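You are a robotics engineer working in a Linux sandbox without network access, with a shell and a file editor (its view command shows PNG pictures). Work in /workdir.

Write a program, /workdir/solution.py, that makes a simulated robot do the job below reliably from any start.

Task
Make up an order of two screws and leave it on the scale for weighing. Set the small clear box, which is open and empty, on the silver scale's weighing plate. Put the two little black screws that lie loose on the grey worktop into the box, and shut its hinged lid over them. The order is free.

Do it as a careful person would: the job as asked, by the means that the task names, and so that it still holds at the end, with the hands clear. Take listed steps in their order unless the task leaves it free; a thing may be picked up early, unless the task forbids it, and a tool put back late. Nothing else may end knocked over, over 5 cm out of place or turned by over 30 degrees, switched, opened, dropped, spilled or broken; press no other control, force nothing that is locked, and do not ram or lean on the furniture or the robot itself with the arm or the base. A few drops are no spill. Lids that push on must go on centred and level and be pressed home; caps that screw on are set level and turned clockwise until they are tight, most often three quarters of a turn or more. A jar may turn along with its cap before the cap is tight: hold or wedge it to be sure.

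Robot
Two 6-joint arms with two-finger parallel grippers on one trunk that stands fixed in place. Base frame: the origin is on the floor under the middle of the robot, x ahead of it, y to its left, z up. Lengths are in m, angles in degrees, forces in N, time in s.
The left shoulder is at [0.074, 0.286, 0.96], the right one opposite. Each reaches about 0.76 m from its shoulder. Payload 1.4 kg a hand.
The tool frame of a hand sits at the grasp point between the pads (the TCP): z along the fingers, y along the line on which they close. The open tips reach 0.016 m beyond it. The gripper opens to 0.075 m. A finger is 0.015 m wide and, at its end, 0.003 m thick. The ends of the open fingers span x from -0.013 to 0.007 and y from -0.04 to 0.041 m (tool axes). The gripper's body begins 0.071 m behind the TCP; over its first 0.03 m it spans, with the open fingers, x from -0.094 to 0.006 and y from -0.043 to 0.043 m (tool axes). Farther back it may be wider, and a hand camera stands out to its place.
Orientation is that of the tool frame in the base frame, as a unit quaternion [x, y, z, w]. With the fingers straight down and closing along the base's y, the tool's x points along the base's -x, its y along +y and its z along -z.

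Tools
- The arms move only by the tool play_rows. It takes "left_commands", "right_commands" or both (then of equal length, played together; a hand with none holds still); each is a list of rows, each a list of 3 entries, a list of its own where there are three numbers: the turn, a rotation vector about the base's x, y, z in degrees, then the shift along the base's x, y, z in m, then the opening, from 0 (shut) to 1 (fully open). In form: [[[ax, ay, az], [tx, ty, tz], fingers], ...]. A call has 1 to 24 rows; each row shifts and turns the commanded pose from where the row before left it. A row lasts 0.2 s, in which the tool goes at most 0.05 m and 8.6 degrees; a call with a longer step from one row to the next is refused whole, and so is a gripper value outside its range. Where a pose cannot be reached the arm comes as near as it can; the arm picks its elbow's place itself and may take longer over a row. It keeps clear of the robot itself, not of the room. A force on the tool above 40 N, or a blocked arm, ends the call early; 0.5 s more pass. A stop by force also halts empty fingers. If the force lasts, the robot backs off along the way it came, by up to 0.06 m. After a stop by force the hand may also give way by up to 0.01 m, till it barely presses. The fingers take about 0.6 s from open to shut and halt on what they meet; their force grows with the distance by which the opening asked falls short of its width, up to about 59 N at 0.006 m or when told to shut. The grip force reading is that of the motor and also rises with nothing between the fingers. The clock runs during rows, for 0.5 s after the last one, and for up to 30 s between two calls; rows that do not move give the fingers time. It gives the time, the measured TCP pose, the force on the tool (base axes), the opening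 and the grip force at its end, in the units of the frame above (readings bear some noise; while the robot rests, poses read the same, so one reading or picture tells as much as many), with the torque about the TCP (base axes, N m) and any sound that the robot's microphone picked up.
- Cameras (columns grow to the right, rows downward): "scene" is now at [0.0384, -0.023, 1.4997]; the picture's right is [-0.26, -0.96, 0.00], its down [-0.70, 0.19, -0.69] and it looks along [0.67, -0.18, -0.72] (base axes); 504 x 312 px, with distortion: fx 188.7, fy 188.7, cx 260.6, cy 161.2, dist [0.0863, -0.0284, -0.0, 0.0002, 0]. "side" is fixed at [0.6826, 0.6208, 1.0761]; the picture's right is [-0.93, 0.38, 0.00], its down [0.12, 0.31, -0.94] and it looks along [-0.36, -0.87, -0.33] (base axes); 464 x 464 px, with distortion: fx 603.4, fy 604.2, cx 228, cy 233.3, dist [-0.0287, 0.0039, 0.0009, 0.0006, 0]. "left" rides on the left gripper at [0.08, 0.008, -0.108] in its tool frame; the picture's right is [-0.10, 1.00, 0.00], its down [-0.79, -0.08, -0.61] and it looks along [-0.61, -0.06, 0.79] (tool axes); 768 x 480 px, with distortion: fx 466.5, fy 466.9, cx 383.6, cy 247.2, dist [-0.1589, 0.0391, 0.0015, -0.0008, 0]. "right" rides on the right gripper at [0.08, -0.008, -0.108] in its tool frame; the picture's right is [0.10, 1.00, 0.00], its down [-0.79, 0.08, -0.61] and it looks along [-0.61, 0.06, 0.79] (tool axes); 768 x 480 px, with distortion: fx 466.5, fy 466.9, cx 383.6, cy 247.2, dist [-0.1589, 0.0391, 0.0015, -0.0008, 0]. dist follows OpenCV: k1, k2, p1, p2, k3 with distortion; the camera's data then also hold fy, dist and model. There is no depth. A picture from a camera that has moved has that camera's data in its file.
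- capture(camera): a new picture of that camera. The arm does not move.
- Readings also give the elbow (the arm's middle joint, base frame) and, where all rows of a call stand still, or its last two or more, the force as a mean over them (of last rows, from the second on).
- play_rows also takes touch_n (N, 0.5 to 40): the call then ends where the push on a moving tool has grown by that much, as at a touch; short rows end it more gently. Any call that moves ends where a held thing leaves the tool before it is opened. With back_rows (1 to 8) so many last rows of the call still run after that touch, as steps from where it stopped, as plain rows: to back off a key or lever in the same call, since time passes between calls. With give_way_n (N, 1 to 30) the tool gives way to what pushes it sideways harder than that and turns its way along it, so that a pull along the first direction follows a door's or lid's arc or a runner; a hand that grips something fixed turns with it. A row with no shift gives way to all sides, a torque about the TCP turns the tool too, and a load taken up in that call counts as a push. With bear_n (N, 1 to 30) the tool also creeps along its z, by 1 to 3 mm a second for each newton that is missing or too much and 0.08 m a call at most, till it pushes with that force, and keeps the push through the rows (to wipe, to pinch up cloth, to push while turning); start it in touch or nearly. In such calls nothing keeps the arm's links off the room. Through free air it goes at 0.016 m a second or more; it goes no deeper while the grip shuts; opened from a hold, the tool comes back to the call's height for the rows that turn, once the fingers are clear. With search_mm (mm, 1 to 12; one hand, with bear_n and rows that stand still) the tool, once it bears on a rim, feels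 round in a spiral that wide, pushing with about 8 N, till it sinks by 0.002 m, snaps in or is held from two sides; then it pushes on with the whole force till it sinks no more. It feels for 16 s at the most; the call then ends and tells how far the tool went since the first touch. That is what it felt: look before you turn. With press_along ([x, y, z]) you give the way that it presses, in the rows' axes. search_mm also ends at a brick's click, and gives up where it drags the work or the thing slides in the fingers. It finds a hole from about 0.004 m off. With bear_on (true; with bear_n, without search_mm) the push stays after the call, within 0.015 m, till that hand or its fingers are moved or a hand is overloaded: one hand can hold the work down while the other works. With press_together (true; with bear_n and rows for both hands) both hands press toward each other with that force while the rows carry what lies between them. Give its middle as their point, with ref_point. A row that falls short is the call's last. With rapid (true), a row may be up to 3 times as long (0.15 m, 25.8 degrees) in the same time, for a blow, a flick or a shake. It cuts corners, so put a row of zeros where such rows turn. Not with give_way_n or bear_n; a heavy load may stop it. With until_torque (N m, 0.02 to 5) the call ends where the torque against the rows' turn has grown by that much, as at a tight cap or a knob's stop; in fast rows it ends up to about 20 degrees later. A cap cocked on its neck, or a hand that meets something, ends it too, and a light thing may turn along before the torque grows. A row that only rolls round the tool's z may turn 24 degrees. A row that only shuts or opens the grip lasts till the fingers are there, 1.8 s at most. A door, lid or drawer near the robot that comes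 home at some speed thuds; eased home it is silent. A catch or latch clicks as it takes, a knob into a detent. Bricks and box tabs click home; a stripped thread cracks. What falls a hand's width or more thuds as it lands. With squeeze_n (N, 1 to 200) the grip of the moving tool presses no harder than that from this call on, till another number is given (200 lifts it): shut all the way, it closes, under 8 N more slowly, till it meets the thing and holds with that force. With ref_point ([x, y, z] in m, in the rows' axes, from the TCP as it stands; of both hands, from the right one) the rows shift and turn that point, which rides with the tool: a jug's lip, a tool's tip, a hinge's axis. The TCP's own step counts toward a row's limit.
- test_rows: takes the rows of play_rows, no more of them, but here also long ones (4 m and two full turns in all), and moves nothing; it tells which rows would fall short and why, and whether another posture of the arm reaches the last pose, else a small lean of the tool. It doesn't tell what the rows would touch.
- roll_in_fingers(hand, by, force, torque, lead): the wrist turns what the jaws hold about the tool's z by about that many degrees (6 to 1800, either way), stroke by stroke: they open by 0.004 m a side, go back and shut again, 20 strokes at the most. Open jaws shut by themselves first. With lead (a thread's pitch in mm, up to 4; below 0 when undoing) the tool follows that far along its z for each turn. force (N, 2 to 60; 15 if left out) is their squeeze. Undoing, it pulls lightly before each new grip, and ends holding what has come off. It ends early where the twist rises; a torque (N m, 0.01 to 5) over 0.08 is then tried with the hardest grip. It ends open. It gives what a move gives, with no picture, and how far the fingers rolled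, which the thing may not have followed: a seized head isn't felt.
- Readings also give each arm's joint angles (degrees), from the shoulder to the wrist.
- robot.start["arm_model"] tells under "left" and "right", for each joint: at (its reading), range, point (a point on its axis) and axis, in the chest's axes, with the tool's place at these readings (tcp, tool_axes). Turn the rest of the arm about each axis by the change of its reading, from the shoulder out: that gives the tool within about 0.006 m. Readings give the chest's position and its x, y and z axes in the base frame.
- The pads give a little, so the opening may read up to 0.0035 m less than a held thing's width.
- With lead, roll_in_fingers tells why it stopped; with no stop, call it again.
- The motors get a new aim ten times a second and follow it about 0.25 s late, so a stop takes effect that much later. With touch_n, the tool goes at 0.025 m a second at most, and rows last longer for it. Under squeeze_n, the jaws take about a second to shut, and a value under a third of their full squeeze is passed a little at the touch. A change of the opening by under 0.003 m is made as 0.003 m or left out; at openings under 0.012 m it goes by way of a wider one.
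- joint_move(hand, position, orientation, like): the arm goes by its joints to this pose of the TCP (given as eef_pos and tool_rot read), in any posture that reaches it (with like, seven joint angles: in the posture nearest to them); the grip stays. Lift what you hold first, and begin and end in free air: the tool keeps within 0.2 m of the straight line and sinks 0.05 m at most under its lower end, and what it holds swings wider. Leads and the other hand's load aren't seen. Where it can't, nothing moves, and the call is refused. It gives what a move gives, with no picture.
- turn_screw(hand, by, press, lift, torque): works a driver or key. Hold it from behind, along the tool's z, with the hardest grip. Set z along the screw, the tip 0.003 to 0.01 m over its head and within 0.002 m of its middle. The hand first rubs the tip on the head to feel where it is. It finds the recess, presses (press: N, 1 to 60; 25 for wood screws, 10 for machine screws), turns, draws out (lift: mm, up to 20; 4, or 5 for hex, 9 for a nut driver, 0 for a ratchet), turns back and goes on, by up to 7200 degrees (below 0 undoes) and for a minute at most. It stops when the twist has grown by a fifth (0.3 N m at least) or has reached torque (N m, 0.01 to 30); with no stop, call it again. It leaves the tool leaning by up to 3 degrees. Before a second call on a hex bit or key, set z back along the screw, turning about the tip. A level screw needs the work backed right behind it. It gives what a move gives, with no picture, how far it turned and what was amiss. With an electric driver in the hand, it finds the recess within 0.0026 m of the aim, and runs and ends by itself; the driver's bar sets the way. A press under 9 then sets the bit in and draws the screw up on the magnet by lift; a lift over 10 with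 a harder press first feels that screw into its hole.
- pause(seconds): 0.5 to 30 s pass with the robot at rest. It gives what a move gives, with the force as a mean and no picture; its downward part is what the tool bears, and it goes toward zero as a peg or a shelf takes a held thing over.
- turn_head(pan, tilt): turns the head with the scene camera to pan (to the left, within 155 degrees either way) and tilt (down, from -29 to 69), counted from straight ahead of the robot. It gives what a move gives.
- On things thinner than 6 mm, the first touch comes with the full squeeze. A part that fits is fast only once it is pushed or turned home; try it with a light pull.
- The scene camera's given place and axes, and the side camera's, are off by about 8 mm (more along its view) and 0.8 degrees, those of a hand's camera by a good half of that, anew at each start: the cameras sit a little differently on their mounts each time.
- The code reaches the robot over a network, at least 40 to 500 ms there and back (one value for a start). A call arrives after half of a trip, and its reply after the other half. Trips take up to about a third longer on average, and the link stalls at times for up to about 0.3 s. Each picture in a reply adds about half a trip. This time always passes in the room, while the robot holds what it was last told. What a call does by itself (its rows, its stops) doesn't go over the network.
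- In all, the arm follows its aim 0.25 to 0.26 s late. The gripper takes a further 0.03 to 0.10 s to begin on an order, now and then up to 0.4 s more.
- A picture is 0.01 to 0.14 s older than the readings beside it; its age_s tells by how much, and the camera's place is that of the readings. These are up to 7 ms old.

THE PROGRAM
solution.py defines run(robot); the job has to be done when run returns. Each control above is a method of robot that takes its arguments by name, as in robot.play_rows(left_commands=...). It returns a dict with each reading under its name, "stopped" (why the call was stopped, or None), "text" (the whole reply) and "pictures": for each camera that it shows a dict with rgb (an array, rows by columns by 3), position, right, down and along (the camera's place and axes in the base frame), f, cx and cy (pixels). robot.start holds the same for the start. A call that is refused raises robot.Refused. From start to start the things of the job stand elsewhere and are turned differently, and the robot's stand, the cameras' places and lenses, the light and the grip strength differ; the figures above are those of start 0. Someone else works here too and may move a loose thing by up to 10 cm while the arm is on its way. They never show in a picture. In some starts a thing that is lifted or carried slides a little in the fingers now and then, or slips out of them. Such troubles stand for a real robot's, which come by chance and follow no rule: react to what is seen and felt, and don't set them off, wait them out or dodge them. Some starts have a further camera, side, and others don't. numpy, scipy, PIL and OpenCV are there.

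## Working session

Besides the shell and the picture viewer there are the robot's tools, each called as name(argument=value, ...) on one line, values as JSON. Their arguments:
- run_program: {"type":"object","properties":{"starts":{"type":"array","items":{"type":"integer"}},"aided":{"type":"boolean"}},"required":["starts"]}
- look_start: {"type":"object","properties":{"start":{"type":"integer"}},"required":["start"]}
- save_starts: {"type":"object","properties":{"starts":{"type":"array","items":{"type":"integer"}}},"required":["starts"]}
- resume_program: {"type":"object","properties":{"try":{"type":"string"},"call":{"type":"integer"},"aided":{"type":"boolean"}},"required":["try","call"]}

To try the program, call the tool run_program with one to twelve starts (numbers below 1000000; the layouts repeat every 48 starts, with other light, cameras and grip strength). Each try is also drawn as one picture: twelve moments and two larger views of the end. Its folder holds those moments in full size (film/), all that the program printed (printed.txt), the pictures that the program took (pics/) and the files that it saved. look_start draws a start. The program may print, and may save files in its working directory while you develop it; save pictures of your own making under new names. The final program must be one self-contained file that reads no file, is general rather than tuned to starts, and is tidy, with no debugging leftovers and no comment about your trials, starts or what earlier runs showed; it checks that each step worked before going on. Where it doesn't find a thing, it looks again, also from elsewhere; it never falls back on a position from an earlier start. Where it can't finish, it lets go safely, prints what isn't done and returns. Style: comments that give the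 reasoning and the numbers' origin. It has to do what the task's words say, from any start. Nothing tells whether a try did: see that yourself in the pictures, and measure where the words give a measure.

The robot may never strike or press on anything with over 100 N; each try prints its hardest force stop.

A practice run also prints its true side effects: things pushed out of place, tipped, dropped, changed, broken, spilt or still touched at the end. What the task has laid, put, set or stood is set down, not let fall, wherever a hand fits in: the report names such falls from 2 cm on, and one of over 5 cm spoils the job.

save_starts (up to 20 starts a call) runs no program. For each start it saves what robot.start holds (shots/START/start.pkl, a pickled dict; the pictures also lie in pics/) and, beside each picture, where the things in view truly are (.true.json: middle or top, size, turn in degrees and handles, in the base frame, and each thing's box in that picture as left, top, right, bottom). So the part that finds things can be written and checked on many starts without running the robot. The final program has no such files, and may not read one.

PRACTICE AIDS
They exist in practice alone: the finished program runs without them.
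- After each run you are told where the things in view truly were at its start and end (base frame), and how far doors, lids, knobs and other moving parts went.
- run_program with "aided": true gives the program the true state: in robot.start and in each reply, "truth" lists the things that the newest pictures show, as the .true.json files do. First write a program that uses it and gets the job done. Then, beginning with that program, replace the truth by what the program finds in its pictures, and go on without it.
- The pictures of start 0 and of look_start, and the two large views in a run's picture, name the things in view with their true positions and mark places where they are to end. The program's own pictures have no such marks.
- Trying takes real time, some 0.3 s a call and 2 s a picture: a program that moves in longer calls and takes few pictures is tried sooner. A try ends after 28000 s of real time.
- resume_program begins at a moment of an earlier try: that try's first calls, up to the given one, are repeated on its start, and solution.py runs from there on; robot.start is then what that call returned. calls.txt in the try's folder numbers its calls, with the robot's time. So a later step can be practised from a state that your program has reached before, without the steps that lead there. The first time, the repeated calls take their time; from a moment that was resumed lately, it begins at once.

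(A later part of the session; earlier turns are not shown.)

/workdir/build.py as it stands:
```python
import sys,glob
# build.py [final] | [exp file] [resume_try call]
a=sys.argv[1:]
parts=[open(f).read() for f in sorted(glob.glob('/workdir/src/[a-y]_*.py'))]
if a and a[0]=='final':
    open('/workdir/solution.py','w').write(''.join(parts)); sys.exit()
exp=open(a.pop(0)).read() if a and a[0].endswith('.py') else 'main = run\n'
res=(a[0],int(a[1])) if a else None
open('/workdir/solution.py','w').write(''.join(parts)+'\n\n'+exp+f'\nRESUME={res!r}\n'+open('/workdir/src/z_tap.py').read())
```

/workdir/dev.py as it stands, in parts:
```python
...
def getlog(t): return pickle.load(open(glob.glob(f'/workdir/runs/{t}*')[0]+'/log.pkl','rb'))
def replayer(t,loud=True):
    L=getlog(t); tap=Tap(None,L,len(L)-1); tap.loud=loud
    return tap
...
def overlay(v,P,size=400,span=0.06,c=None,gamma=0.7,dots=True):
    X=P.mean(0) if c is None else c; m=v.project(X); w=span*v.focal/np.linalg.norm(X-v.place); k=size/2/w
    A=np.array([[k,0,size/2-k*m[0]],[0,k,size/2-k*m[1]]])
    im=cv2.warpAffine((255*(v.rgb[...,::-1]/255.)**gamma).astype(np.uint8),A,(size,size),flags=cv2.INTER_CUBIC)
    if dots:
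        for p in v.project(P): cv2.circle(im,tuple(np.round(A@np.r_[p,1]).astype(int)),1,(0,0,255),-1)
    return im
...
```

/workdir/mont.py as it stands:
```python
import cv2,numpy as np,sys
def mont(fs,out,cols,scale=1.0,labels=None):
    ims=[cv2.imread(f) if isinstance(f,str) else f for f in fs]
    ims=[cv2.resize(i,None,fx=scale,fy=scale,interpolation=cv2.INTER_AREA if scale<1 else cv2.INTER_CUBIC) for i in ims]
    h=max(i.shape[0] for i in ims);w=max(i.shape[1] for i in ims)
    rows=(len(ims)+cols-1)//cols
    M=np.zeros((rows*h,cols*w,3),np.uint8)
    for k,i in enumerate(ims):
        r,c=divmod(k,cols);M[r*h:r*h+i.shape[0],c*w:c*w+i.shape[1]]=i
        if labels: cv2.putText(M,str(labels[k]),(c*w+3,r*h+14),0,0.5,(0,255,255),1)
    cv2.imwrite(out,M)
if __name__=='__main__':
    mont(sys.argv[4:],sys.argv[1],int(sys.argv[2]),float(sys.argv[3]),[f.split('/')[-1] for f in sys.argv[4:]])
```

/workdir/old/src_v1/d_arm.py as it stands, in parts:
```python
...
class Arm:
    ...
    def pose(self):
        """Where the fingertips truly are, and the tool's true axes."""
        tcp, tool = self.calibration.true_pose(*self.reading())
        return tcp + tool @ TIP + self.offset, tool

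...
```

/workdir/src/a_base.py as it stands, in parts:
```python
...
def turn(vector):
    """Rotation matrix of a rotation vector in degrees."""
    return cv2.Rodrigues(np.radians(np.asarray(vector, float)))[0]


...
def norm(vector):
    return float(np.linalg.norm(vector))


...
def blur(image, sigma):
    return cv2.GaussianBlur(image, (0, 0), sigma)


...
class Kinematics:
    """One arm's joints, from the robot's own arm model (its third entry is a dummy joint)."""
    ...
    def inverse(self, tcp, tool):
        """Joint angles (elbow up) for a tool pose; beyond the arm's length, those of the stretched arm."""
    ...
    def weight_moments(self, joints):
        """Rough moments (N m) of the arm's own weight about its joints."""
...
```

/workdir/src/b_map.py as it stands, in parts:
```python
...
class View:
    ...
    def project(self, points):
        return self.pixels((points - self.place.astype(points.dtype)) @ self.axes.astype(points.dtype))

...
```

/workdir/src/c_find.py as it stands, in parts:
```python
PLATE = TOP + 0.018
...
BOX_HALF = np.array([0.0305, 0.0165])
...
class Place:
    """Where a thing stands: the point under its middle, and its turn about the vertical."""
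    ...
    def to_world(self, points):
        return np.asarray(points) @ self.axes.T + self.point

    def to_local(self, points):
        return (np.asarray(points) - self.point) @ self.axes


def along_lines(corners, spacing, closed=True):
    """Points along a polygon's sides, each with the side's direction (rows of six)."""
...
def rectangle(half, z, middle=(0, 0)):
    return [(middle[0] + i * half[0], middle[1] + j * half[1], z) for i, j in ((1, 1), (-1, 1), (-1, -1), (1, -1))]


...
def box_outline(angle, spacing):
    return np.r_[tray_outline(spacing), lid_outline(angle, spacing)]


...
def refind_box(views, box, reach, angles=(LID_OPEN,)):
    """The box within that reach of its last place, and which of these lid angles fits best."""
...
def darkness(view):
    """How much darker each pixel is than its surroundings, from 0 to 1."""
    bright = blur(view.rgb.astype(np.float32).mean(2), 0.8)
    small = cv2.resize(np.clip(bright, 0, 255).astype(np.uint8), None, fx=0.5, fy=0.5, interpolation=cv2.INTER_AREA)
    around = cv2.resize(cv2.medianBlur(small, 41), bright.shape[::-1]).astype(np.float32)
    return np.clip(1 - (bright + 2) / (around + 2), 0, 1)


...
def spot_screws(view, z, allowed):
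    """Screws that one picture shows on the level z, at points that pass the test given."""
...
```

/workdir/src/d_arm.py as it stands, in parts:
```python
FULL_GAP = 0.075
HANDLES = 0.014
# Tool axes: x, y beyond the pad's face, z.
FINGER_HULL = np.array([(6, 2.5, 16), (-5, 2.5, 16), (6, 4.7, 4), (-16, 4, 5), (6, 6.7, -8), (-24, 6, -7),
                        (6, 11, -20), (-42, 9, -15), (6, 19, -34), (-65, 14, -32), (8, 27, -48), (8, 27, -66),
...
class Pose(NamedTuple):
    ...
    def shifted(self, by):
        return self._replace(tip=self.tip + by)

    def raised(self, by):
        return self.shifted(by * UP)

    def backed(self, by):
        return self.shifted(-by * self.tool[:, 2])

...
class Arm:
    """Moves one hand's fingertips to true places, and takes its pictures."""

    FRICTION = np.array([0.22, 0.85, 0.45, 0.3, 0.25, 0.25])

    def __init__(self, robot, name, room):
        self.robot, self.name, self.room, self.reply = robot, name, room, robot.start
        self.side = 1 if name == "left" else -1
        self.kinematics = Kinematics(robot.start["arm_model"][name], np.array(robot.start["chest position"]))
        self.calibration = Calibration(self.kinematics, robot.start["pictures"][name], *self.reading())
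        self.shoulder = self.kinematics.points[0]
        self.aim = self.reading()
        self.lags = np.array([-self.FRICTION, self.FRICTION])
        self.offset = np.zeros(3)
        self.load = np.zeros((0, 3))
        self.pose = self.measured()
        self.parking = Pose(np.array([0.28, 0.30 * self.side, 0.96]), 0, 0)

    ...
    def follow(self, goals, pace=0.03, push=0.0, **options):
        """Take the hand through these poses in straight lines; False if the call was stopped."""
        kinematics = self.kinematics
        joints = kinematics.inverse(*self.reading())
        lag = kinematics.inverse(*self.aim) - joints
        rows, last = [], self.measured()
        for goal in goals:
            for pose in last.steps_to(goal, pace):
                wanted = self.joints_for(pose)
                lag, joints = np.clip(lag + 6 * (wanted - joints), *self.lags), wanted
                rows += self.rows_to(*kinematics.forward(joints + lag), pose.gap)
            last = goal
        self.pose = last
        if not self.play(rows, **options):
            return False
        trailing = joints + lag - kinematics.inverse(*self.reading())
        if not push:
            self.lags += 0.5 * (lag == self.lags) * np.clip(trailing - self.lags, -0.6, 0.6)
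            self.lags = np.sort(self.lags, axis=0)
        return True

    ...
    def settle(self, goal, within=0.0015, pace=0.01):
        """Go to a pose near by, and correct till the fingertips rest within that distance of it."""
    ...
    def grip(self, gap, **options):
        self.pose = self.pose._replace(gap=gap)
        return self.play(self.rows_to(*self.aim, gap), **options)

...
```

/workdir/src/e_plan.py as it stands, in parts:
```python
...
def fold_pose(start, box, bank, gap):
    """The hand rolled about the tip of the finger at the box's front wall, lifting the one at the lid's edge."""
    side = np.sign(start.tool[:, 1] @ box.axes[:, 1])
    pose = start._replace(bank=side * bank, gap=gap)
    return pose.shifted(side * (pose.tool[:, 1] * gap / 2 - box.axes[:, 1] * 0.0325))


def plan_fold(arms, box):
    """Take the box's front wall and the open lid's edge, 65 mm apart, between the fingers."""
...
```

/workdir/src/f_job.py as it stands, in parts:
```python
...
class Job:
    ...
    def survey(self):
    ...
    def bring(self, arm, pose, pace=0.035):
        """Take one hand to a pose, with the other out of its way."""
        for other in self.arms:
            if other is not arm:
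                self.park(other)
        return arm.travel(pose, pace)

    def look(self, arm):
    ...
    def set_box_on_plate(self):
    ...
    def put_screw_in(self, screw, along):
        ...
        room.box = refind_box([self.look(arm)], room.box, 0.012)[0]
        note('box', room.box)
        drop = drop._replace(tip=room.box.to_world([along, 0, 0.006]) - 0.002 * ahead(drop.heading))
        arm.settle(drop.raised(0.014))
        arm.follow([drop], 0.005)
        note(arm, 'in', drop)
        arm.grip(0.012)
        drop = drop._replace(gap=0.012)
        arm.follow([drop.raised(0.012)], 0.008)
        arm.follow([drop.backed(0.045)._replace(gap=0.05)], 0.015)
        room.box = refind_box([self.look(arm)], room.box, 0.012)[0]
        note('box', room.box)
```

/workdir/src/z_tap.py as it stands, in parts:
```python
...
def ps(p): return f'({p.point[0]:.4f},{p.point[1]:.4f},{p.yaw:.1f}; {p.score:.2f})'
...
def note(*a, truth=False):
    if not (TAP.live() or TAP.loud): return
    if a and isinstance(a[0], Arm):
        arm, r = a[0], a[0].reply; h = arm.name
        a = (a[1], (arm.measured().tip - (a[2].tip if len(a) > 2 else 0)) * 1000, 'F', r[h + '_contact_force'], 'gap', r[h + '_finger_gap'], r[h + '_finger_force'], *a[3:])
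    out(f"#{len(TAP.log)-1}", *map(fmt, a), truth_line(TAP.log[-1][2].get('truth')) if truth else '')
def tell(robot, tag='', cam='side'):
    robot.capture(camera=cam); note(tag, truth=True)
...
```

View /workdir/v/a.png

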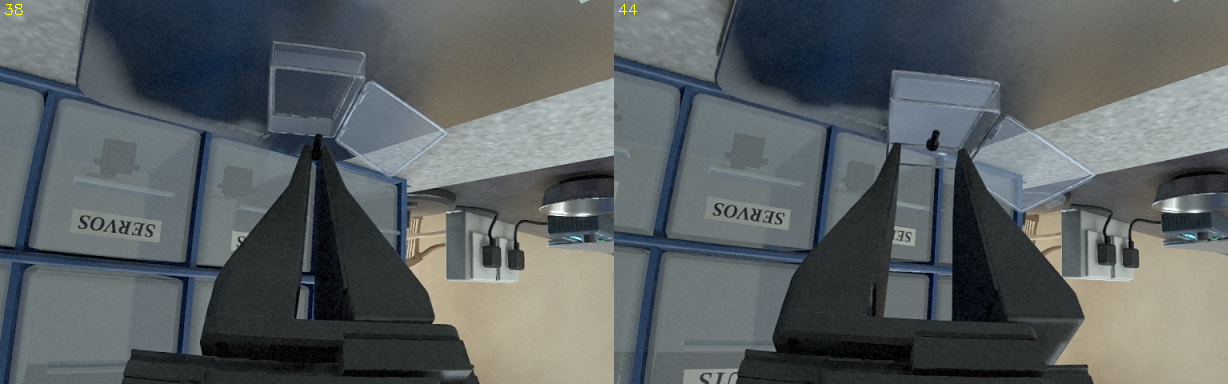

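```bash
cd /workdir && cat > lagv.py <<'E'
exec(open('/workdir/dev.py').read())
L=getlog(sys.argv[1]); s=L[0][2]; h=sys.argv[2]
K=Kinematics(s['arm_model'][h],np.array(s['chest position']))
rd=lambda r:(np.array(r[h+'_eef_pos']),Rotation.from_quat(r[h+'_tool_rot']).as_matrix())
t,R=rd(s); q0=K.inverse(t,R)
for k,(n,kw,r) in enumerate(L):
    if n=='play_rows' and h+'_commands' in kw:
        for a,d,g in kw[h+'_commands']: t=t+d; R=turn(a)@R
        tc,Rm=rd(r); q=K.inverse(tc,Rm); lag=K.inverse(t,R)-q
        if r['stopped']: t,R=tc,Rm
        if int(sys.argv[3])<=k<=int(sys.argv[4]): print(k,len(kw[h+'_commands']),'dq',(q-q0)[:4],'lag',lag[:5],'aim-pos',((t-tc)*1000).round(1),r[h+'_contact_force'], K.weight_moments(q)[1:4].round(1))
        q0=q
E
python3 lagv.py 015 right 15 46
```

```text
16 17 dq [ 22.77  38.84 -14.13 -54.7 ] lag [ 0.42  0.57 -0.63 -0.24  0.49] aim-pos [ 2.3  3.7 -0.7] [-5.9, -3.2, 0.9] [10.9  6.2  1.1]
18 2 dq [-0.41  3.46 -2.18 -1.79] lag [-0.2   0.72 -0.61 -0.24 -0.21] aim-pos [ 3.  -0.3 -2.5] [-6.1, -3.0, 1.4] [11.2  6.2  1.2]
19 2 dq [-0.35  2.91 -1.83 -0.8 ] lag [-0.28  0.64 -0.56 -0.52 -0.11] aim-pos [ 4.1 -1.  -1.8] [-5.7, -1.3, 0.3] [11.4  6.1  1.1]
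20 1 dq [-0.03 -0.01  0.03 -0.26] lag [-0.26  0.65 -0.59 -0.25 -0.09] aim-pos [ 3.2 -1.2 -2.1] [-4.8, -1.9, 0.3] [11.4  6.1  1.2]
21 3 dq [-0.1  -2.65 -2.27  5.17] lag [-0.18 -1.01 -0.53  0.56  0.12] aim-pos [ 3.5 -0.8 10.9] [-1.7, 0.3, -2.1] [11.4  6.3  1.1]
22 7 dq [  7.55  18.7  -35.63  13.79] lag [ 0.18  1.02 -1.06  0.61 -0.25] aim-pos [-1.   2.  -4.8] [-4.2, -3.5, 0.8] [13.4  6.9  1.2]
23 4 dq [-0.26  1.24  1.26 -3.08] lag [-0.06  0.93  1.1  -0.67 -0.22] aim-pos [ -4.3  -2.5 -14.8] [7.8, 4.5, 4.6] [13.5  6.8  1.2]
24 1 dq [ 0.01  0.07  0.07 -0.14] lag [-0.07  0.86  1.02 -0.53 -0.22] aim-pos [ -4.3  -2.6 -13.9] [2.1, 1.4, 2.6] [13.5  6.8  1.2]
25 4 dq [ 0.24 -9.3  10.05 -0.58] lag [ 0.15 -0.66 -0.19  0.39 -0.07] aim-pos [-0.4  1.8  6.9] [9.2, 5.3, -0.9] [12.8  6.8  1.2]
27 9 dq [ -0.48 -16.82  29.9   11.36] lag [-0.21 -0.51  0.07  0.42  0.02] aim-pos [-0.1 -1.7  3.1] [6.5, 4.6, -1.1] [10.2  5.8  0.6]
29 3 dq [-1.83  2.75  1.91 -6.3 ] lag [-0.3   1.   -0.37 -0.14 -0.52] aim-pos [ 0.3 -0.8 -5.6] [-2.0, -0.2, 2.2] [10.3  5.7  0.6]
30 1 dq [-0.23  0.31 -0.42  0.04] lag [-0.11  0.77 -0.85 -0.22 -0.29] aim-pos [ 3.6  1.7 -1.9] [-5.7, -2.4, 0.6] [10.4  5.7  0.6]
31 1 dq [ 0.22 -0.17 -0.27 -0.28] lag [ 0.12 -0.06 -0.6   0.   -0.17] aim-pos [2.8 3.  3. ] [-3.2, -1.5, -3.2] [10.4  5.7  0.7]
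32 1 dq [-0.22  0.1  -0.01  0.24] lag [-0.04  0.05  0.1   0.42  0.01] aim-pos [-2.1 -1.3 -0.9] [-0.7, 0.6, -0.8] [10.4  5.7  0.7]
33 3 dq [ 0.23  0.9   0.56 -1.34] lag [ 0.07  1.02  0.48 -0.78  0.19] aim-pos [-2.4 -1.3 -9. ] [-0.6, -0.9, 3.7] [10.4  5.6  0.6]
35 1 dq [ 0.09  0.01 -0.03  0.08] lag [-0.02  1.02  0.5  -0.86 -0.07] aim-pos [-2.3 -1.1 -9.1] [-0.2, -0.2, 3.4] [10.4  5.6  0.6]
36 3 dq [-0.02 -2.4  -1.7   3.88] lag [ 0.04 -0.6  -0.69  0.67 -0.27] aim-pos [2.1 2.4 7.1] [0.9, 0.3, -1.0] [10.4  5.8  0.7]
37 9 dq [  3.7   16.3  -27.19 -17.19] lag [-0.32  0.96 -0.69 -0.13 -0.07] aim-pos [ 3.2 -1.9 -5.1] [3.1, 1.6, 1.4] [12.9  6.9  1.4]
39 3 dq [-0.28  5.95 -9.23  3.65] lag [-0.24  0.93 -0.56  0.08  0.11] aim-pos [ 1.7 -2.5 -6.2] [-5.6, -3.3, 0.4] [13.4  6.9  1.4]
40 3 dq [-0.08  0.9   1.16 -2.38] lag [-0.17  0.97  0.39 -0.58 -0.1 ] aim-pos [ -1.1  -2.4 -11.4] [3.8, 2.5, 2.8] [13.4  6.9  1.4]
41 1 dq [ 0.04  0.2   0.27 -0.47] lag [-0.21  0.78  0.12 -0.11 -0.12] aim-pos [-0.9 -2.7 -8.6] [0.0, 0.5, 1.7] [13.4  6.9  1.4]
42 2 dq [ 0.02 -0.19 -0.95  2.16] lag [-0.08 -1.38 -0.75  0.18  0.17] aim-pos [ 5.9  1.5 18.7] [0.1, 0.4, -3.6] [13.4  6.9  1.3]
43 3 dq [ -0.13 -10.2   12.14  -2.67] lag [ 0.03 -1.21  1.06 -1.17  0.18] aim-pos [1.5 0.4 7.7] [10.4, 7.2, -1.3] [12.6  6.9  1.4]
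45 22 dq [-32.13 -50.95  39.25  51.99] lag [ 0.16 -0.39 -0.09  0.56 -0.17] aim-pos [-2.   1.3  2.1] [4.2, 0.7, 0.9] [5.9 6.  0.3]
```

```bash
cd /workdir && python3 - <<'E'
p='/workdir/src/d_arm.py'; s=open(p).read()
s=s.replace('''    FRICTION = np.array([0.22, 0.85, 0.45, 0.3, 0.25, 0.25])

''','')
s=s.replace("self.lags = np.array([-self.FRICTION, self.FRICTION])","self.lag_errors = np.zeros((2, 6))")
s=s.replace('''                lag, joints = np.clip(lag + 6 * (wanted - joints), *self.lags), wanted
''','''                friction = FRICTION + 0.075 * np.abs(kinematics.weight_moments(wanted))
                limits = np.sort([-friction, friction] + self.lag_errors, axis=0)
                lag, joints = np.clip(lag + 6 * (wanted - joints), *limits), wanted
''')
s=s.replace('''            self.lags += 0.5 * (lag == self.lags) * np.clip(trailing - self.lags, -0.6, 0.6)
            self.lags = np.sort(self.lags, axis=0)
''','''            self.lag_errors += 0.4 * (lag == limits) * np.clip(trailing - limits, -0.6, 0.6)
''')
s=s.replace("HANDLES = 0.014\n","HANDLES = 0.014\nFRICTION = np.array([0.22, 0.0, 0.1, 0.3, 0.25, 0.25])\n")
open(p,'w').write(s)
p='/workdir/src/f_job.py'; s=open(p).read()
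s=s.replace('''        arm.follow([drop.raised(0.012)], 0.008)
        arm.follow([drop.backed(0.045)._replace(gap=0.05)], 0.015)
''','''        arm.follow([drop.raised(0.015), drop.backed(0.045)], 0.01)
''')
open(p,'w').write(s)
E
cat > exp/s3.py <<'E'
def part2(robot):
    j = Job(robot); j.survey(); j.set_box_on_plate()
    for s, along in zip(sorted(j.screws[:2], key=lambda s: s.point[1]), (0.011, -0.011)): j.put_screw_in(s, along)
    room = j.room; plan = plan_fold(j.arms, room.box); arm = plan.arm; note(plan)
    j.bring(arm, plan.pose.backed(0.045))
    room.box = box = refind_box([j.look(arm)], room.box, 0.012)[0]; note(box)
    start = plan_fold([arm], box).pose
    arm.settle(start.raised(0.03), 0.002); note(arm, 'over', start)
    arm.follow([start.raised(0.0)], 0.008, push=True); note(arm, 'down', start)
    return j, arm, box, start
def main(robot):
    j, arm, box, start = part2(robot)
    tell(robot, 'start', arm.name)
    arm.grip(0.036, squeeze_n=2); note(arm, 'shut', start); tell(robot, '', arm.name)
    for bank, gap in ((5, 0.064), (10, 0.061), (15, 0.058), (20, 0.054), (25, 0.047), (29, 0.04), (32, 0.036)):
        p = fold_pose(start, box, bank, gap)._replace(gap=0.036)
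        arm.follow([p], 0.003, push=True); note(arm, bank, p); tell(robot, '', arm.name)
E
python3 build.py exp/s3.py
```

```text
(no output)
```

run_program(starts=[8], aided=true)

```text
start 8: the program ran to its end; ended at 135 s after 82 calls; force stops 0; side effects: screw box is still touched; screw box lid is still touched; picture: runs/016_start8/film.png
truly, at the start (base frame, m): clear screw box middle [0.55, -0.114, 0.785], turned -5.0 degrees; kitchen scale pan top [0.574, 0.01, 0.798], turned -90.0 degrees; motor screw middle [0.447, -0.112, 0.783], turned 153.0 degrees; screw box top [0.55, -0.114, 0.784], turned -5.0 degrees; motor screw middle [0.452, 0.131, 0.783], turned -107.0 degrees; screw box lid middle [0.553, -0.082, 0.8], turned to 150.0 degrees (shut 0.0, open 150.0); kitchen scale tare button middle [0.47, -0.045, 0.799], slid to -0.0 (shut 0.0, open 0.002); kitchen scale middle [0.556, 0.01, 0.789], turned -90.0 degrees; top drawer middle [0.561, 0.01, 0.668], slid to 0.0 (shut 0.0, open 0.365)
truly, at the end (base frame, m): clear screw box middle [0.583, 0.007, 0.811], turned 33.0 degrees; kitchen scale pan top [0.574, 0.01, 0.798], turned -90.0 degrees; motor screw middle [0.593, 0.002, 0.806], turned -164.0 degrees; screw box top [0.582, 0.007, 0.81], turned 33.0 degrees; motor screw middle [0.578, -0.006, 0.808], turned -22.0 degrees; screw box lid middle [0.582, 0.008, 0.839], turned to 82.3 degrees (shut 0.0, open 150.0); kitchen scale middle [0.556, 0.01, 0.789], turned -90.0 degrees; kitchen scale tare button middle [0.47, -0.045, 0.799], slid to -0.0 (shut 0.0, open 0.002); top drawer middle [0.561, 0.01, 0.668], slid to 0.0 (shut 0.0, open 0.365); small servo middle [0.747, -0.041, 0.806], turned -80.0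 degrees; small servo middle [0.747, 0.056, 0.806], turned -80.0 degrees; bottom third parts cabinet drawer middle [0.765, -0.039, 0.82], slid to 0.0 (shut 0.0, open 0.125); bottom second parts cabinet drawer middle [0.765, 0.058, 0.82], slid to 0.0 (shut 0.0, open 0.125); motor screw middle [0.738, -0.136, 0.795], turned -70.0 degrees; middle third parts cabinet drawer middle [0.765, -0.039, 0.917], slid to 0.0 (shut 0.0, open 0.125); middle second parts cabinet drawer middle [0.765, 0.058, 0.917], slid to 0.0 (shut 0.0, open 0.125)
truly, parts that move: screw box lid turns from 0 (shut) to 150 (open) degrees: 150 at the start, 82.3 to 150 on the way, 82.3 at the end; kitchen scale tare button slides from 0 (shut) to 2 (open) mm: -0 at the start, -0 to -0 on the way, -0 at the end; top drawer slides from 0 (shut) to 365 (open) mm: 0 at the start, 0 to 0 on the way, 0 at the end; sprung minus contact slides from 0 (shut) to 5 (open) mm: -0 at the start, -0 to -0 on the way, -0 at the end; test button slides from 0 (shut) to 3 (open) mm: -0 at the start, -0 to -0 on the way, -0 at the end; top right parts cabinet drawer slides from 0 (shut) to 125 (open) mm: 0 at the start, 0 to 0 on the way, 0 at the end; middle right parts cabinet drawer slides from 0 (shut) to 125 (open) mm: 0 at the start, 0 to 0 on the way, 0 at the end; bottom right parts cabinet drawer slides from 0 (shut) to 125 (open) mm: 0 at the start, 0 to 0 on the way, 0 at the end
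```

```bash
cd /workdir && cat $(ls -d runs/* | tail -1)/notes.txt | cut -c1-200 | tail -42
```

```text
#35 hover [-16.8  -9.7  22.7] F [-2.6, -1.7, 0.7] gap 0.0038 58.7 
#36 look 119 [-0.7  0.5  0.9] box [0.576, 0.012, 0.803] y28 t0 | scr [0.568, 0.008, 0.828] y-149 | scr [0.452, 0.131, 0.783] y-107 | lid 150.0
#36 box (0.5758,0.0231,29.9; 0.52) 
#38 in [-1.6  1.9  1.1] F [-2.9, -2.0, 2.2] gap 0.0038 58.9 
#41 look 137 [-0.7 -0.6 -0.4] box [0.576, 0.012, 0.803] y28 t0 | scr [0.584, 0.017, 0.805] y-149 | scr [0.452, 0.131, 0.783] y-107 | lid 150.0
#41 box (0.5758,0.0230,29.9; 0.54) 
#41 screw (0.4493,0.1397,-105.0; 0.96) <1.3 left [450. 144. 780.] h-105 l20 b0 (0, False)> 
#44 look 179 [0.1 2.9 1. ] box [0.576, 0.012, 0.803] y28 t0 | scr [0.584, 0.017, 0.805] y-149 | scr [0.452, 0.131, 0.783] y-107 | lid 150.0
#44 (0.4492,0.1392,-105.0; 0.91) 
#45 over [-1.  -0.   8.4] F [2.7, -0.3, 2.6] gap 0.0203 0.1 
#46 down [-0.8  0.1  1.4] F [-2.7, 1.7, 4.8] gap 0.0202 0.0 
#47 look 131 [-0.9  2.8  1.3] box [0.576, 0.012, 0.803] y28 t0 | scr [0.584, 0.017, 0.805] y-149 | scr [0.452, 0.131, 0.783] y-107 | lid 150.0
#48 shut [ 0.1 -0.4  1.9] F [-0.5, 0.2, 3.6] gap 0.0038 58.8 
#49 up [ 0.8 -0.5 26.6] F [-0.3, -0.2, -1.6] gap 0.0038 59.5 
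#50 hover [-11.9   7.8  24.8] F [-12.7, 8.4, -0.5] gap 0.0038 58.6 
#51 look 166 [-1.6 -0.5  0.9] box [0.579, 0.01, 0.803] y32 t0 | scr [0.586, 0.015, 0.805] y-146 | scr [0.558, 0.01, 0.83] y-32 | lid 150.0
#51 box (0.5783,0.0205,35.3; 0.43) 
#53 in [ 0.4 -2.4 -1. ] F [-7.8, 5.1, 1.4] gap 0.0038 59.0 
#56 look 185 [-2.3 -0.6 -0.2] box [0.58, 0.007, 0.803] y32 t0 | scr [0.587, 0.013, 0.805] y-146 | scr [0.573, 0.0, 0.805] y-33 | lid 150.0
#56 box (0.5804,0.0177,34.2; 0.42) 
#56 <3.0 right [570.  29. 798.] h34 l40 b0 > 
#59 look 55 [ 0.3 -1.9  0.9] box [0.58, 0.007, 0.803] y32 t0 | scr [0.587, 0.013, 0.805] y-146 | scr [0.573, 0.0, 0.805] y-33 | lid 150.0
#59 (0.5803,0.0187,33.4; 0.49) 
#64 over [-2.8 -0.2 27.2] F [-7.1, -4.4, 0.4] gap 0.0749 0.0 
#65 down [ 1.2 -1.4  1.4] F [-4.8, -3.1, 3.8] gap 0.0749 0.1 
#66 start box [0.58, 0.007, 0.803] y32 t0 | scr [0.587, 0.013, 0.805] y-146 | scr [0.573, 0.0, 0.805] y-33 | lid 150.0
#67 shut [ 3.2 -0.2  1.5] F [-3.8, -1.9, 2.2] gap 0.0358 0.5 
#68  box [0.572, 0.021, 0.803] y32 t0 | scr [0.578, 0.027, 0.804] y-140 | scr [0.567, 0.01, 0.805] y-31 | lid 82.4
#69 5 [1.8 0.2 0.8] F [-6.2, -2.4, 0.2] gap 0.0358 0.0 
#70  box [0.572, 0.021, 0.804] y32 t2 | scr [0.577, 0.027, 0.805] y-140 | scr [0.566, 0.009, 0.805] y-30 | lid 82.4
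#71 10 [ 0.3 -1.  -0.2] F [-12.1, -4.3, 0.2] gap 0.0358 0.9 
#72  box [0.571, 0.018, 0.806] y32 t7 | scr [0.576, 0.024, 0.807] y-141 | scr [0.566, 0.006, 0.806] y-30 | lid 82.3
#73 15 [ 0.5 -0.8 -0.5] F [-10.9, -4.6, 1.8] gap 0.0358 0.2 
#74  box [0.573, 0.016, 0.807] y32 t12 | scr [0.584, 0.012, 0.805] y-170 | scr [0.568, 0.004, 0.807] y-30 | lid 82.3
#75 20 [2.9 0.4 0.3] F [-5.0, -1.1, 0.6] gap 0.0358 0.4 
#76  box [0.577, 0.015, 0.809] y32 t17 | scr [0.587, 0.01, 0.807] y-170 | scr [0.572, 0.003, 0.808] y-29 | lid 82.3
#77 25 [-0.2 -0.2  0.6] F [-4.6, -2.2, 1.2] gap 0.0358 0.1 
#78  box [0.576, 0.011, 0.81] y32 t22 | scr [0.586, 0.006, 0.806] y-169 | scr [0.571, -0.001, 0.808] y-28 | lid 82.3
#79 29 [2.7 1.3 1.9] F [-6.7, -2.2, 1.5] gap 0.0358 0.3 
#80  box [0.581, 0.009, 0.81] y32 t26 | scr [0.591, 0.004, 0.806] y-167 | scr [0.576, -0.004, 0.808] y-25 | lid 82.3
#81 32 [3.5 0.7 2.8] F [-2.0, -0.3, 2.0] gap 0.0358 0.2 
#82  box [0.583, 0.007, 0.811] y33 t29 | scr [0.593, 0.002, 0.806] y-164 | scr [0.578, -0.006, 0.808] y-22 | lid 82.3
```

```bash
cd /workdir && cat > exp/s4.py <<'E'
exec(open('/workdir/exp/s3.py').read())
def main(robot):
    j, arm, box, start = part2(robot)
    for g in (0.068, 0.064, 0.060, 0.054, 0.046, 0.040):
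        arm.grip(g, squeeze_n=2); note(arm, f'shut {g}', start); tell(robot, '', arm.name)
    arm.grip(0.06)
    # second squeeze, banked; the box has gone 12 mm to the lid's side
    b2 = Place(*box.to_world([0, 0.0125, 0]), box.yaw); s2 = start.shifted(b2.point - box.point)
    p = fold_pose(s2, b2, 30, 0.062)
    arm.follow([p], 0.005, push=True); note(arm, 'banked', p); tell(robot, '', arm.name)
    for g in (0.052, 0.044, 0.036, 0.028):
        p = fold_pose(s2, b2, 30, g)
        arm.follow([p], 0.005, push=True); note(arm, f'shut {g}', p); tell(robot, '', arm.name)
E
python3 build.py exp/s4.py 016_start8 65
```

```text
(no output)
```

resume_program(try="016_start8", call=65, aided=true)

```text
start 8: the program ran to its end; ended at 170 s after 23 calls; force stops 0; side effects: scale is still touched; picture: runs/017_start8/film.png
truly, at the start (base frame, m): clear screw box middle [0.55, -0.114, 0.785], turned -5.0 degrees; kitchen scale pan top [0.574, 0.01, 0.798], turned -90.0 degrees; motor screw middle [0.447, -0.112, 0.783], turned 153.0 degrees; screw box top [0.55, -0.114, 0.784], turned -5.0 degrees; motor screw middle [0.452, 0.131, 0.783], turned -107.0 degrees; screw box lid middle [0.553, -0.082, 0.8], turned to 150.0 degrees (shut 0.0, open 150.0); kitchen scale tare button middle [0.47, -0.045, 0.799], slid to -0.0 (shut 0.0, open 0.002); kitchen scale middle [0.556, 0.01, 0.789], turned -90.0 degrees; top drawer middle [0.561, 0.01, 0.668], slid to 0.0 (shut 0.0, open 0.365)
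truly, at the end (base frame, m): clear screw box middle [0.572, 0.022, 0.803], turned 32.0 degrees; kitchen scale pan top [0.574, 0.01, 0.798], turned -90.0 degrees; motor screw middle [0.576, 0.028, 0.804], turned -134.0 degrees; screw box top [0.572, 0.022, 0.802], turned 32.0 degrees; motor screw middle [0.565, 0.011, 0.805], turned -30.0 degrees; screw box lid middle [0.572, 0.021, 0.81], turned to 0.0 degrees (shut 0.0, open 150.0); kitchen scale middle [0.556, 0.01, 0.789], turned -90.0 degrees; kitchen scale tare button middle [0.47, -0.045, 0.799], slid to -0.0 (shut 0.0, open 0.002); top drawer middle [0.561, 0.01, 0.668], slid to 0.0 (shut 0.0, open 0.365); small servo middle [0.747, -0.041, 0.806], turned -80.0 degrees; small servo middle [0.747, 0.056, 0.806], turned -80.0 degrees; bottom third parts cabinet drawer middle [0.765, -0.039, 0.82], slid to 0.0 (shut 0.0, open 0.125); bottom second parts cabinet drawer middle [0.765, 0.058, 0.82], slid to 0.0 (shut 0.0, open 0.125); middle third parts cabinet drawer middle [0.765, -0.039, 0.917], slid to 0.0 (shut 0.0, open 0.125); middle second parts cabinet drawer middle [0.765, 0.058, 0.917], slid to 0.0 (shut 0.0, open 0.125); small servo middle [0.747, 0.153, 0.806], turned -80.0 degrees
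truly, parts that move: screw box lid turns from 0 (shut) to 150 (open) degrees: 150 at the start, 0 to 150 on the way, 0 at the end; kitchen scale tare button slides from 0 (shut) to 2 (open) mm: -0 at the start, -0 to -0 on the way, -0 at the end; top drawer slides from 0 (shut) to 365 (open) mm: 0 at the start, 0 to 0 on the way, 0 at the end; sprung minus contact slides from 0 (shut) to 5 (open) mm: -0 at the start, -0 to -0 on the way, -0 at the end; test button slides from 0 (shut) to 3 (open) mm: -0 at the start, -0 to -0 on the way, -0 at the end; top right parts cabinet drawer slides from 0 (shut) to 125 (open) mm: 0 at the start, 0 to 0 on the way, 0 at the end; middle right parts cabinet drawer slides from 0 (shut) to 125 (open) mm: 0 at the start, 0 to 0 on the way, 0 at the end; bottom right parts cabinet drawer slides from 0 (shut) to 125 (open) mm: 0 at the start, 0 to 0 on the way, 0 at the end
```

```bash
cd /workdir && cat $(ls -d runs/* | tail -1)/notes.txt | cut -c1-200 | tail -42
```

```text
#65 down [ 1.2 -1.4  1.4] F [-4.8, -3.1, 3.8] gap 0.0749 0.1 
#66 shut 0.068 [ 2.1 -1.   1.5] F [0.0, -0.2, 1.6] gap 0.0659 0.1 
#67  box [0.58, 0.008, 0.803] y32 t0 | scr [0.587, 0.013, 0.805] y-146 | scr [0.572, 0.0, 0.805] y-33 | lid 146.3
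#68 shut 0.064 [ 3.1 -0.2  1.5] F [1.6, 1.3, 3.7] gap 0.0629 0.0 
#69  box [0.579, 0.009, 0.803] y32 t0 | scr [0.586, 0.014, 0.805] y-146 | scr [0.572, 0.002, 0.805] y-33 | lid 103.5
#70 shut 0.06 [ 3.1 -0.1  1.4] F [-4.3, -2.4, 1.6] gap 0.0598 0.3 
#71  box [0.578, 0.011, 0.803] y32 t0 | scr [0.585, 0.015, 0.805] y-146 | scr [0.571, 0.002, 0.805] y-33 | lid 103.5
#72 shut 0.054 [3.  0.2 1.4] F [-1.6, -1.0, 1.7] gap 0.053 0.0 
#73  box [0.577, 0.014, 0.803] y32 t0 | scr [0.583, 0.019, 0.805] y-145 | scr [0.571, 0.004, 0.805] y-33 | lid 103.5
#74 shut 0.046 [3.1 0.1 1.2] F [-7.0, -4.0, 2.1] gap 0.0438 0.1 
#75  box [0.575, 0.018, 0.803] y32 t0 | scr [0.581, 0.022, 0.805] y-144 | scr [0.569, 0.006, 0.805] y-33 | lid 103.5
#76 shut 0.04 [3.5 0.2 1.4] F [-0.9, -0.9, 2.9] gap 0.0381 0.1 
#77  box [0.573, 0.021, 0.803] y32 t0 | scr [0.578, 0.026, 0.804] y-140 | scr [0.566, 0.011, 0.805] y-30 | lid 83.0
#79 banked [ 2.  -0.4  3.2] F [-6.5, -2.5, 0.6] gap 0.0621 0.1 
#80  box [0.573, 0.021, 0.803] y32 t0 | scr [0.578, 0.026, 0.804] y-140 | scr [0.566, 0.011, 0.805] y-30 | lid 83.0
#81 shut 0.052 [1.8 0.5 3.6] F [4.5, 1.5, 0.4] gap 0.0499 0.1 
#82  box [0.572, 0.022, 0.803] y32 t0 | scr [0.577, 0.028, 0.804] y-135 | scr [0.566, 0.011, 0.805] y-30 | lid 82.0
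#83 shut 0.044 [3.2 1.2 2.7] F [-4.8, -1.6, 2.2] gap 0.0438 0.0 
#84  box [0.572, 0.022, 0.803] y32 t0 | scr [0.577, 0.028, 0.804] y-135 | scr [0.566, 0.011, 0.805] y-29 | lid 61.8
#85 shut 0.036 [1.9 0.1 2.3] F [-11.5, -3.0, 1.5] gap 0.0347 0.0 
#86  box [0.573, 0.021, 0.803] y32 t0 | scr [0.577, 0.027, 0.804] y-134 | scr [0.566, 0.01, 0.805] y-30 | lid 44.6
#87 !!  heard: click
#87 shut 0.028 [ 0.5 -0.5  2.1] F [-2.7, -0.2, 2.3] gap 0.0258 0.0 
#88  box [0.572, 0.022, 0.803] y32 t0 | scr [0.576, 0.028, 0.804] y-134 | scr [0.565, 0.011, 0.805] y-30 | lid 0.0
```

```bash
cd /workdir && cat > t7.py <<'E'
exec(open('/workdir/dev.py').read())
exec(open('/workdir/exp/s3.py').read())
tap=replayer('016',False)
j,arm,box,start=part2(tap)
V=j.map.views[6:]
ims=[]
for v in V[1:]:
    if norm(v.place[:2]-box.point[:2])>0.24: continue
    o=overlay(v,box.to_world(box_outline(150,0.006)[:,:3]),330,0.045,c=box.point,dots=False); ims.append(o)
    s=spot_screws(v,PLATE+0.003,lambda p:(np.abs(box.to_local(p)[:,:2])<BOX_HALF+0.004).all(1)); print([ps(x) for x in s])
mont(ims,'/workdir/v/a.png',4,1.0,list(range(len(ims))))
E
time python3 t7.py
```

```text
[]
[]
['(0.5833,0.0267,-150.0; 0.73)']
[]
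[]
[]
real	0m27.108s
user	0m27.123s
sys	0m0.324s
```

View /workdir/v/a.png

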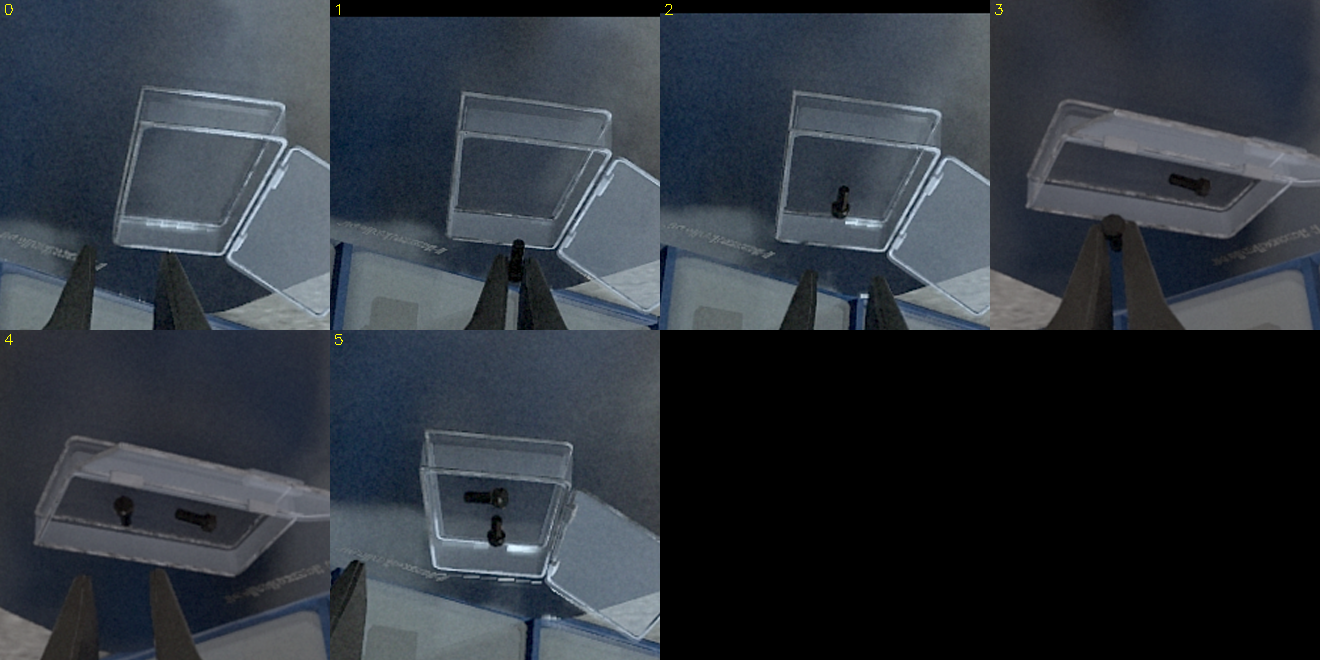

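```bash
cd /workdir && cat > t7.py <<'E'
exec(open('/workdir/dev.py').read())
exec(open('/workdir/exp/s3.py').read())
tap=replayer('016',False)
j,arm,box,start=part2(tap)
V=[v for v in j.map.views[7:] if norm(v.place[:2]-box.point[:2])<0.24]
for v in V: v.speckle=v.seen=v.worktop=None
pickle.dump((V,box),open('/workdir/v/inbox.pkl','wb'))
E
python3 t7.py; cat > t8.py <<'E'
exec(open('/workdir/dev.py').read())
V,box=pickle.load(open('/workdir/v/inbox.pkl','rb'))
ims=[]
for v in V[2:]:
    b=refind_box([v],box,0.012)[0]
    d=darkness(v); br=blur(v.rgb.astype(np.float32).mean(2),0.8)
    m=np.zeros(d.shape,np.uint8); cv2.fillConvexPoly(m,v.project(b.to_world(rectangle(BOX_HALF-0.002,0.005))).astype(np.int32),1)
    print(np.percentile(br[m>0],[1,5,20,50,80]), np.percentile(d[m>0],[50,80,95,99]))
    rgb=v.rgb; v.rgb=np.dstack([(d*255).astype(np.uint8)]*3); ims.append(overlay(v,b.to_world(along_lines(rectangle(BOX_HALF-0.002,0.005),0.004)[:,:3]),330,0.045,gamma=1)); v.rgb=rgb
mont(ims,'/workdir/v/a.png',4,1.0,list(range(len(ims))))
E
python3 t8.py
```

```text
[ 5.72 26.95 30.72 46.25 64.39] [0.02 0.24 0.39 0.82]
[ 4.69 21.54 27.33 39.25 80.4 ] [0.   0.47 0.6  0.89]
[ 3.93  9.53 22.33 29.59 71.28] [0.05 0.51 0.77 0.88]
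[ 2.72  9.04 30.17 48.91 65.1 ] [0.09 0.39 0.79 0.91]
```

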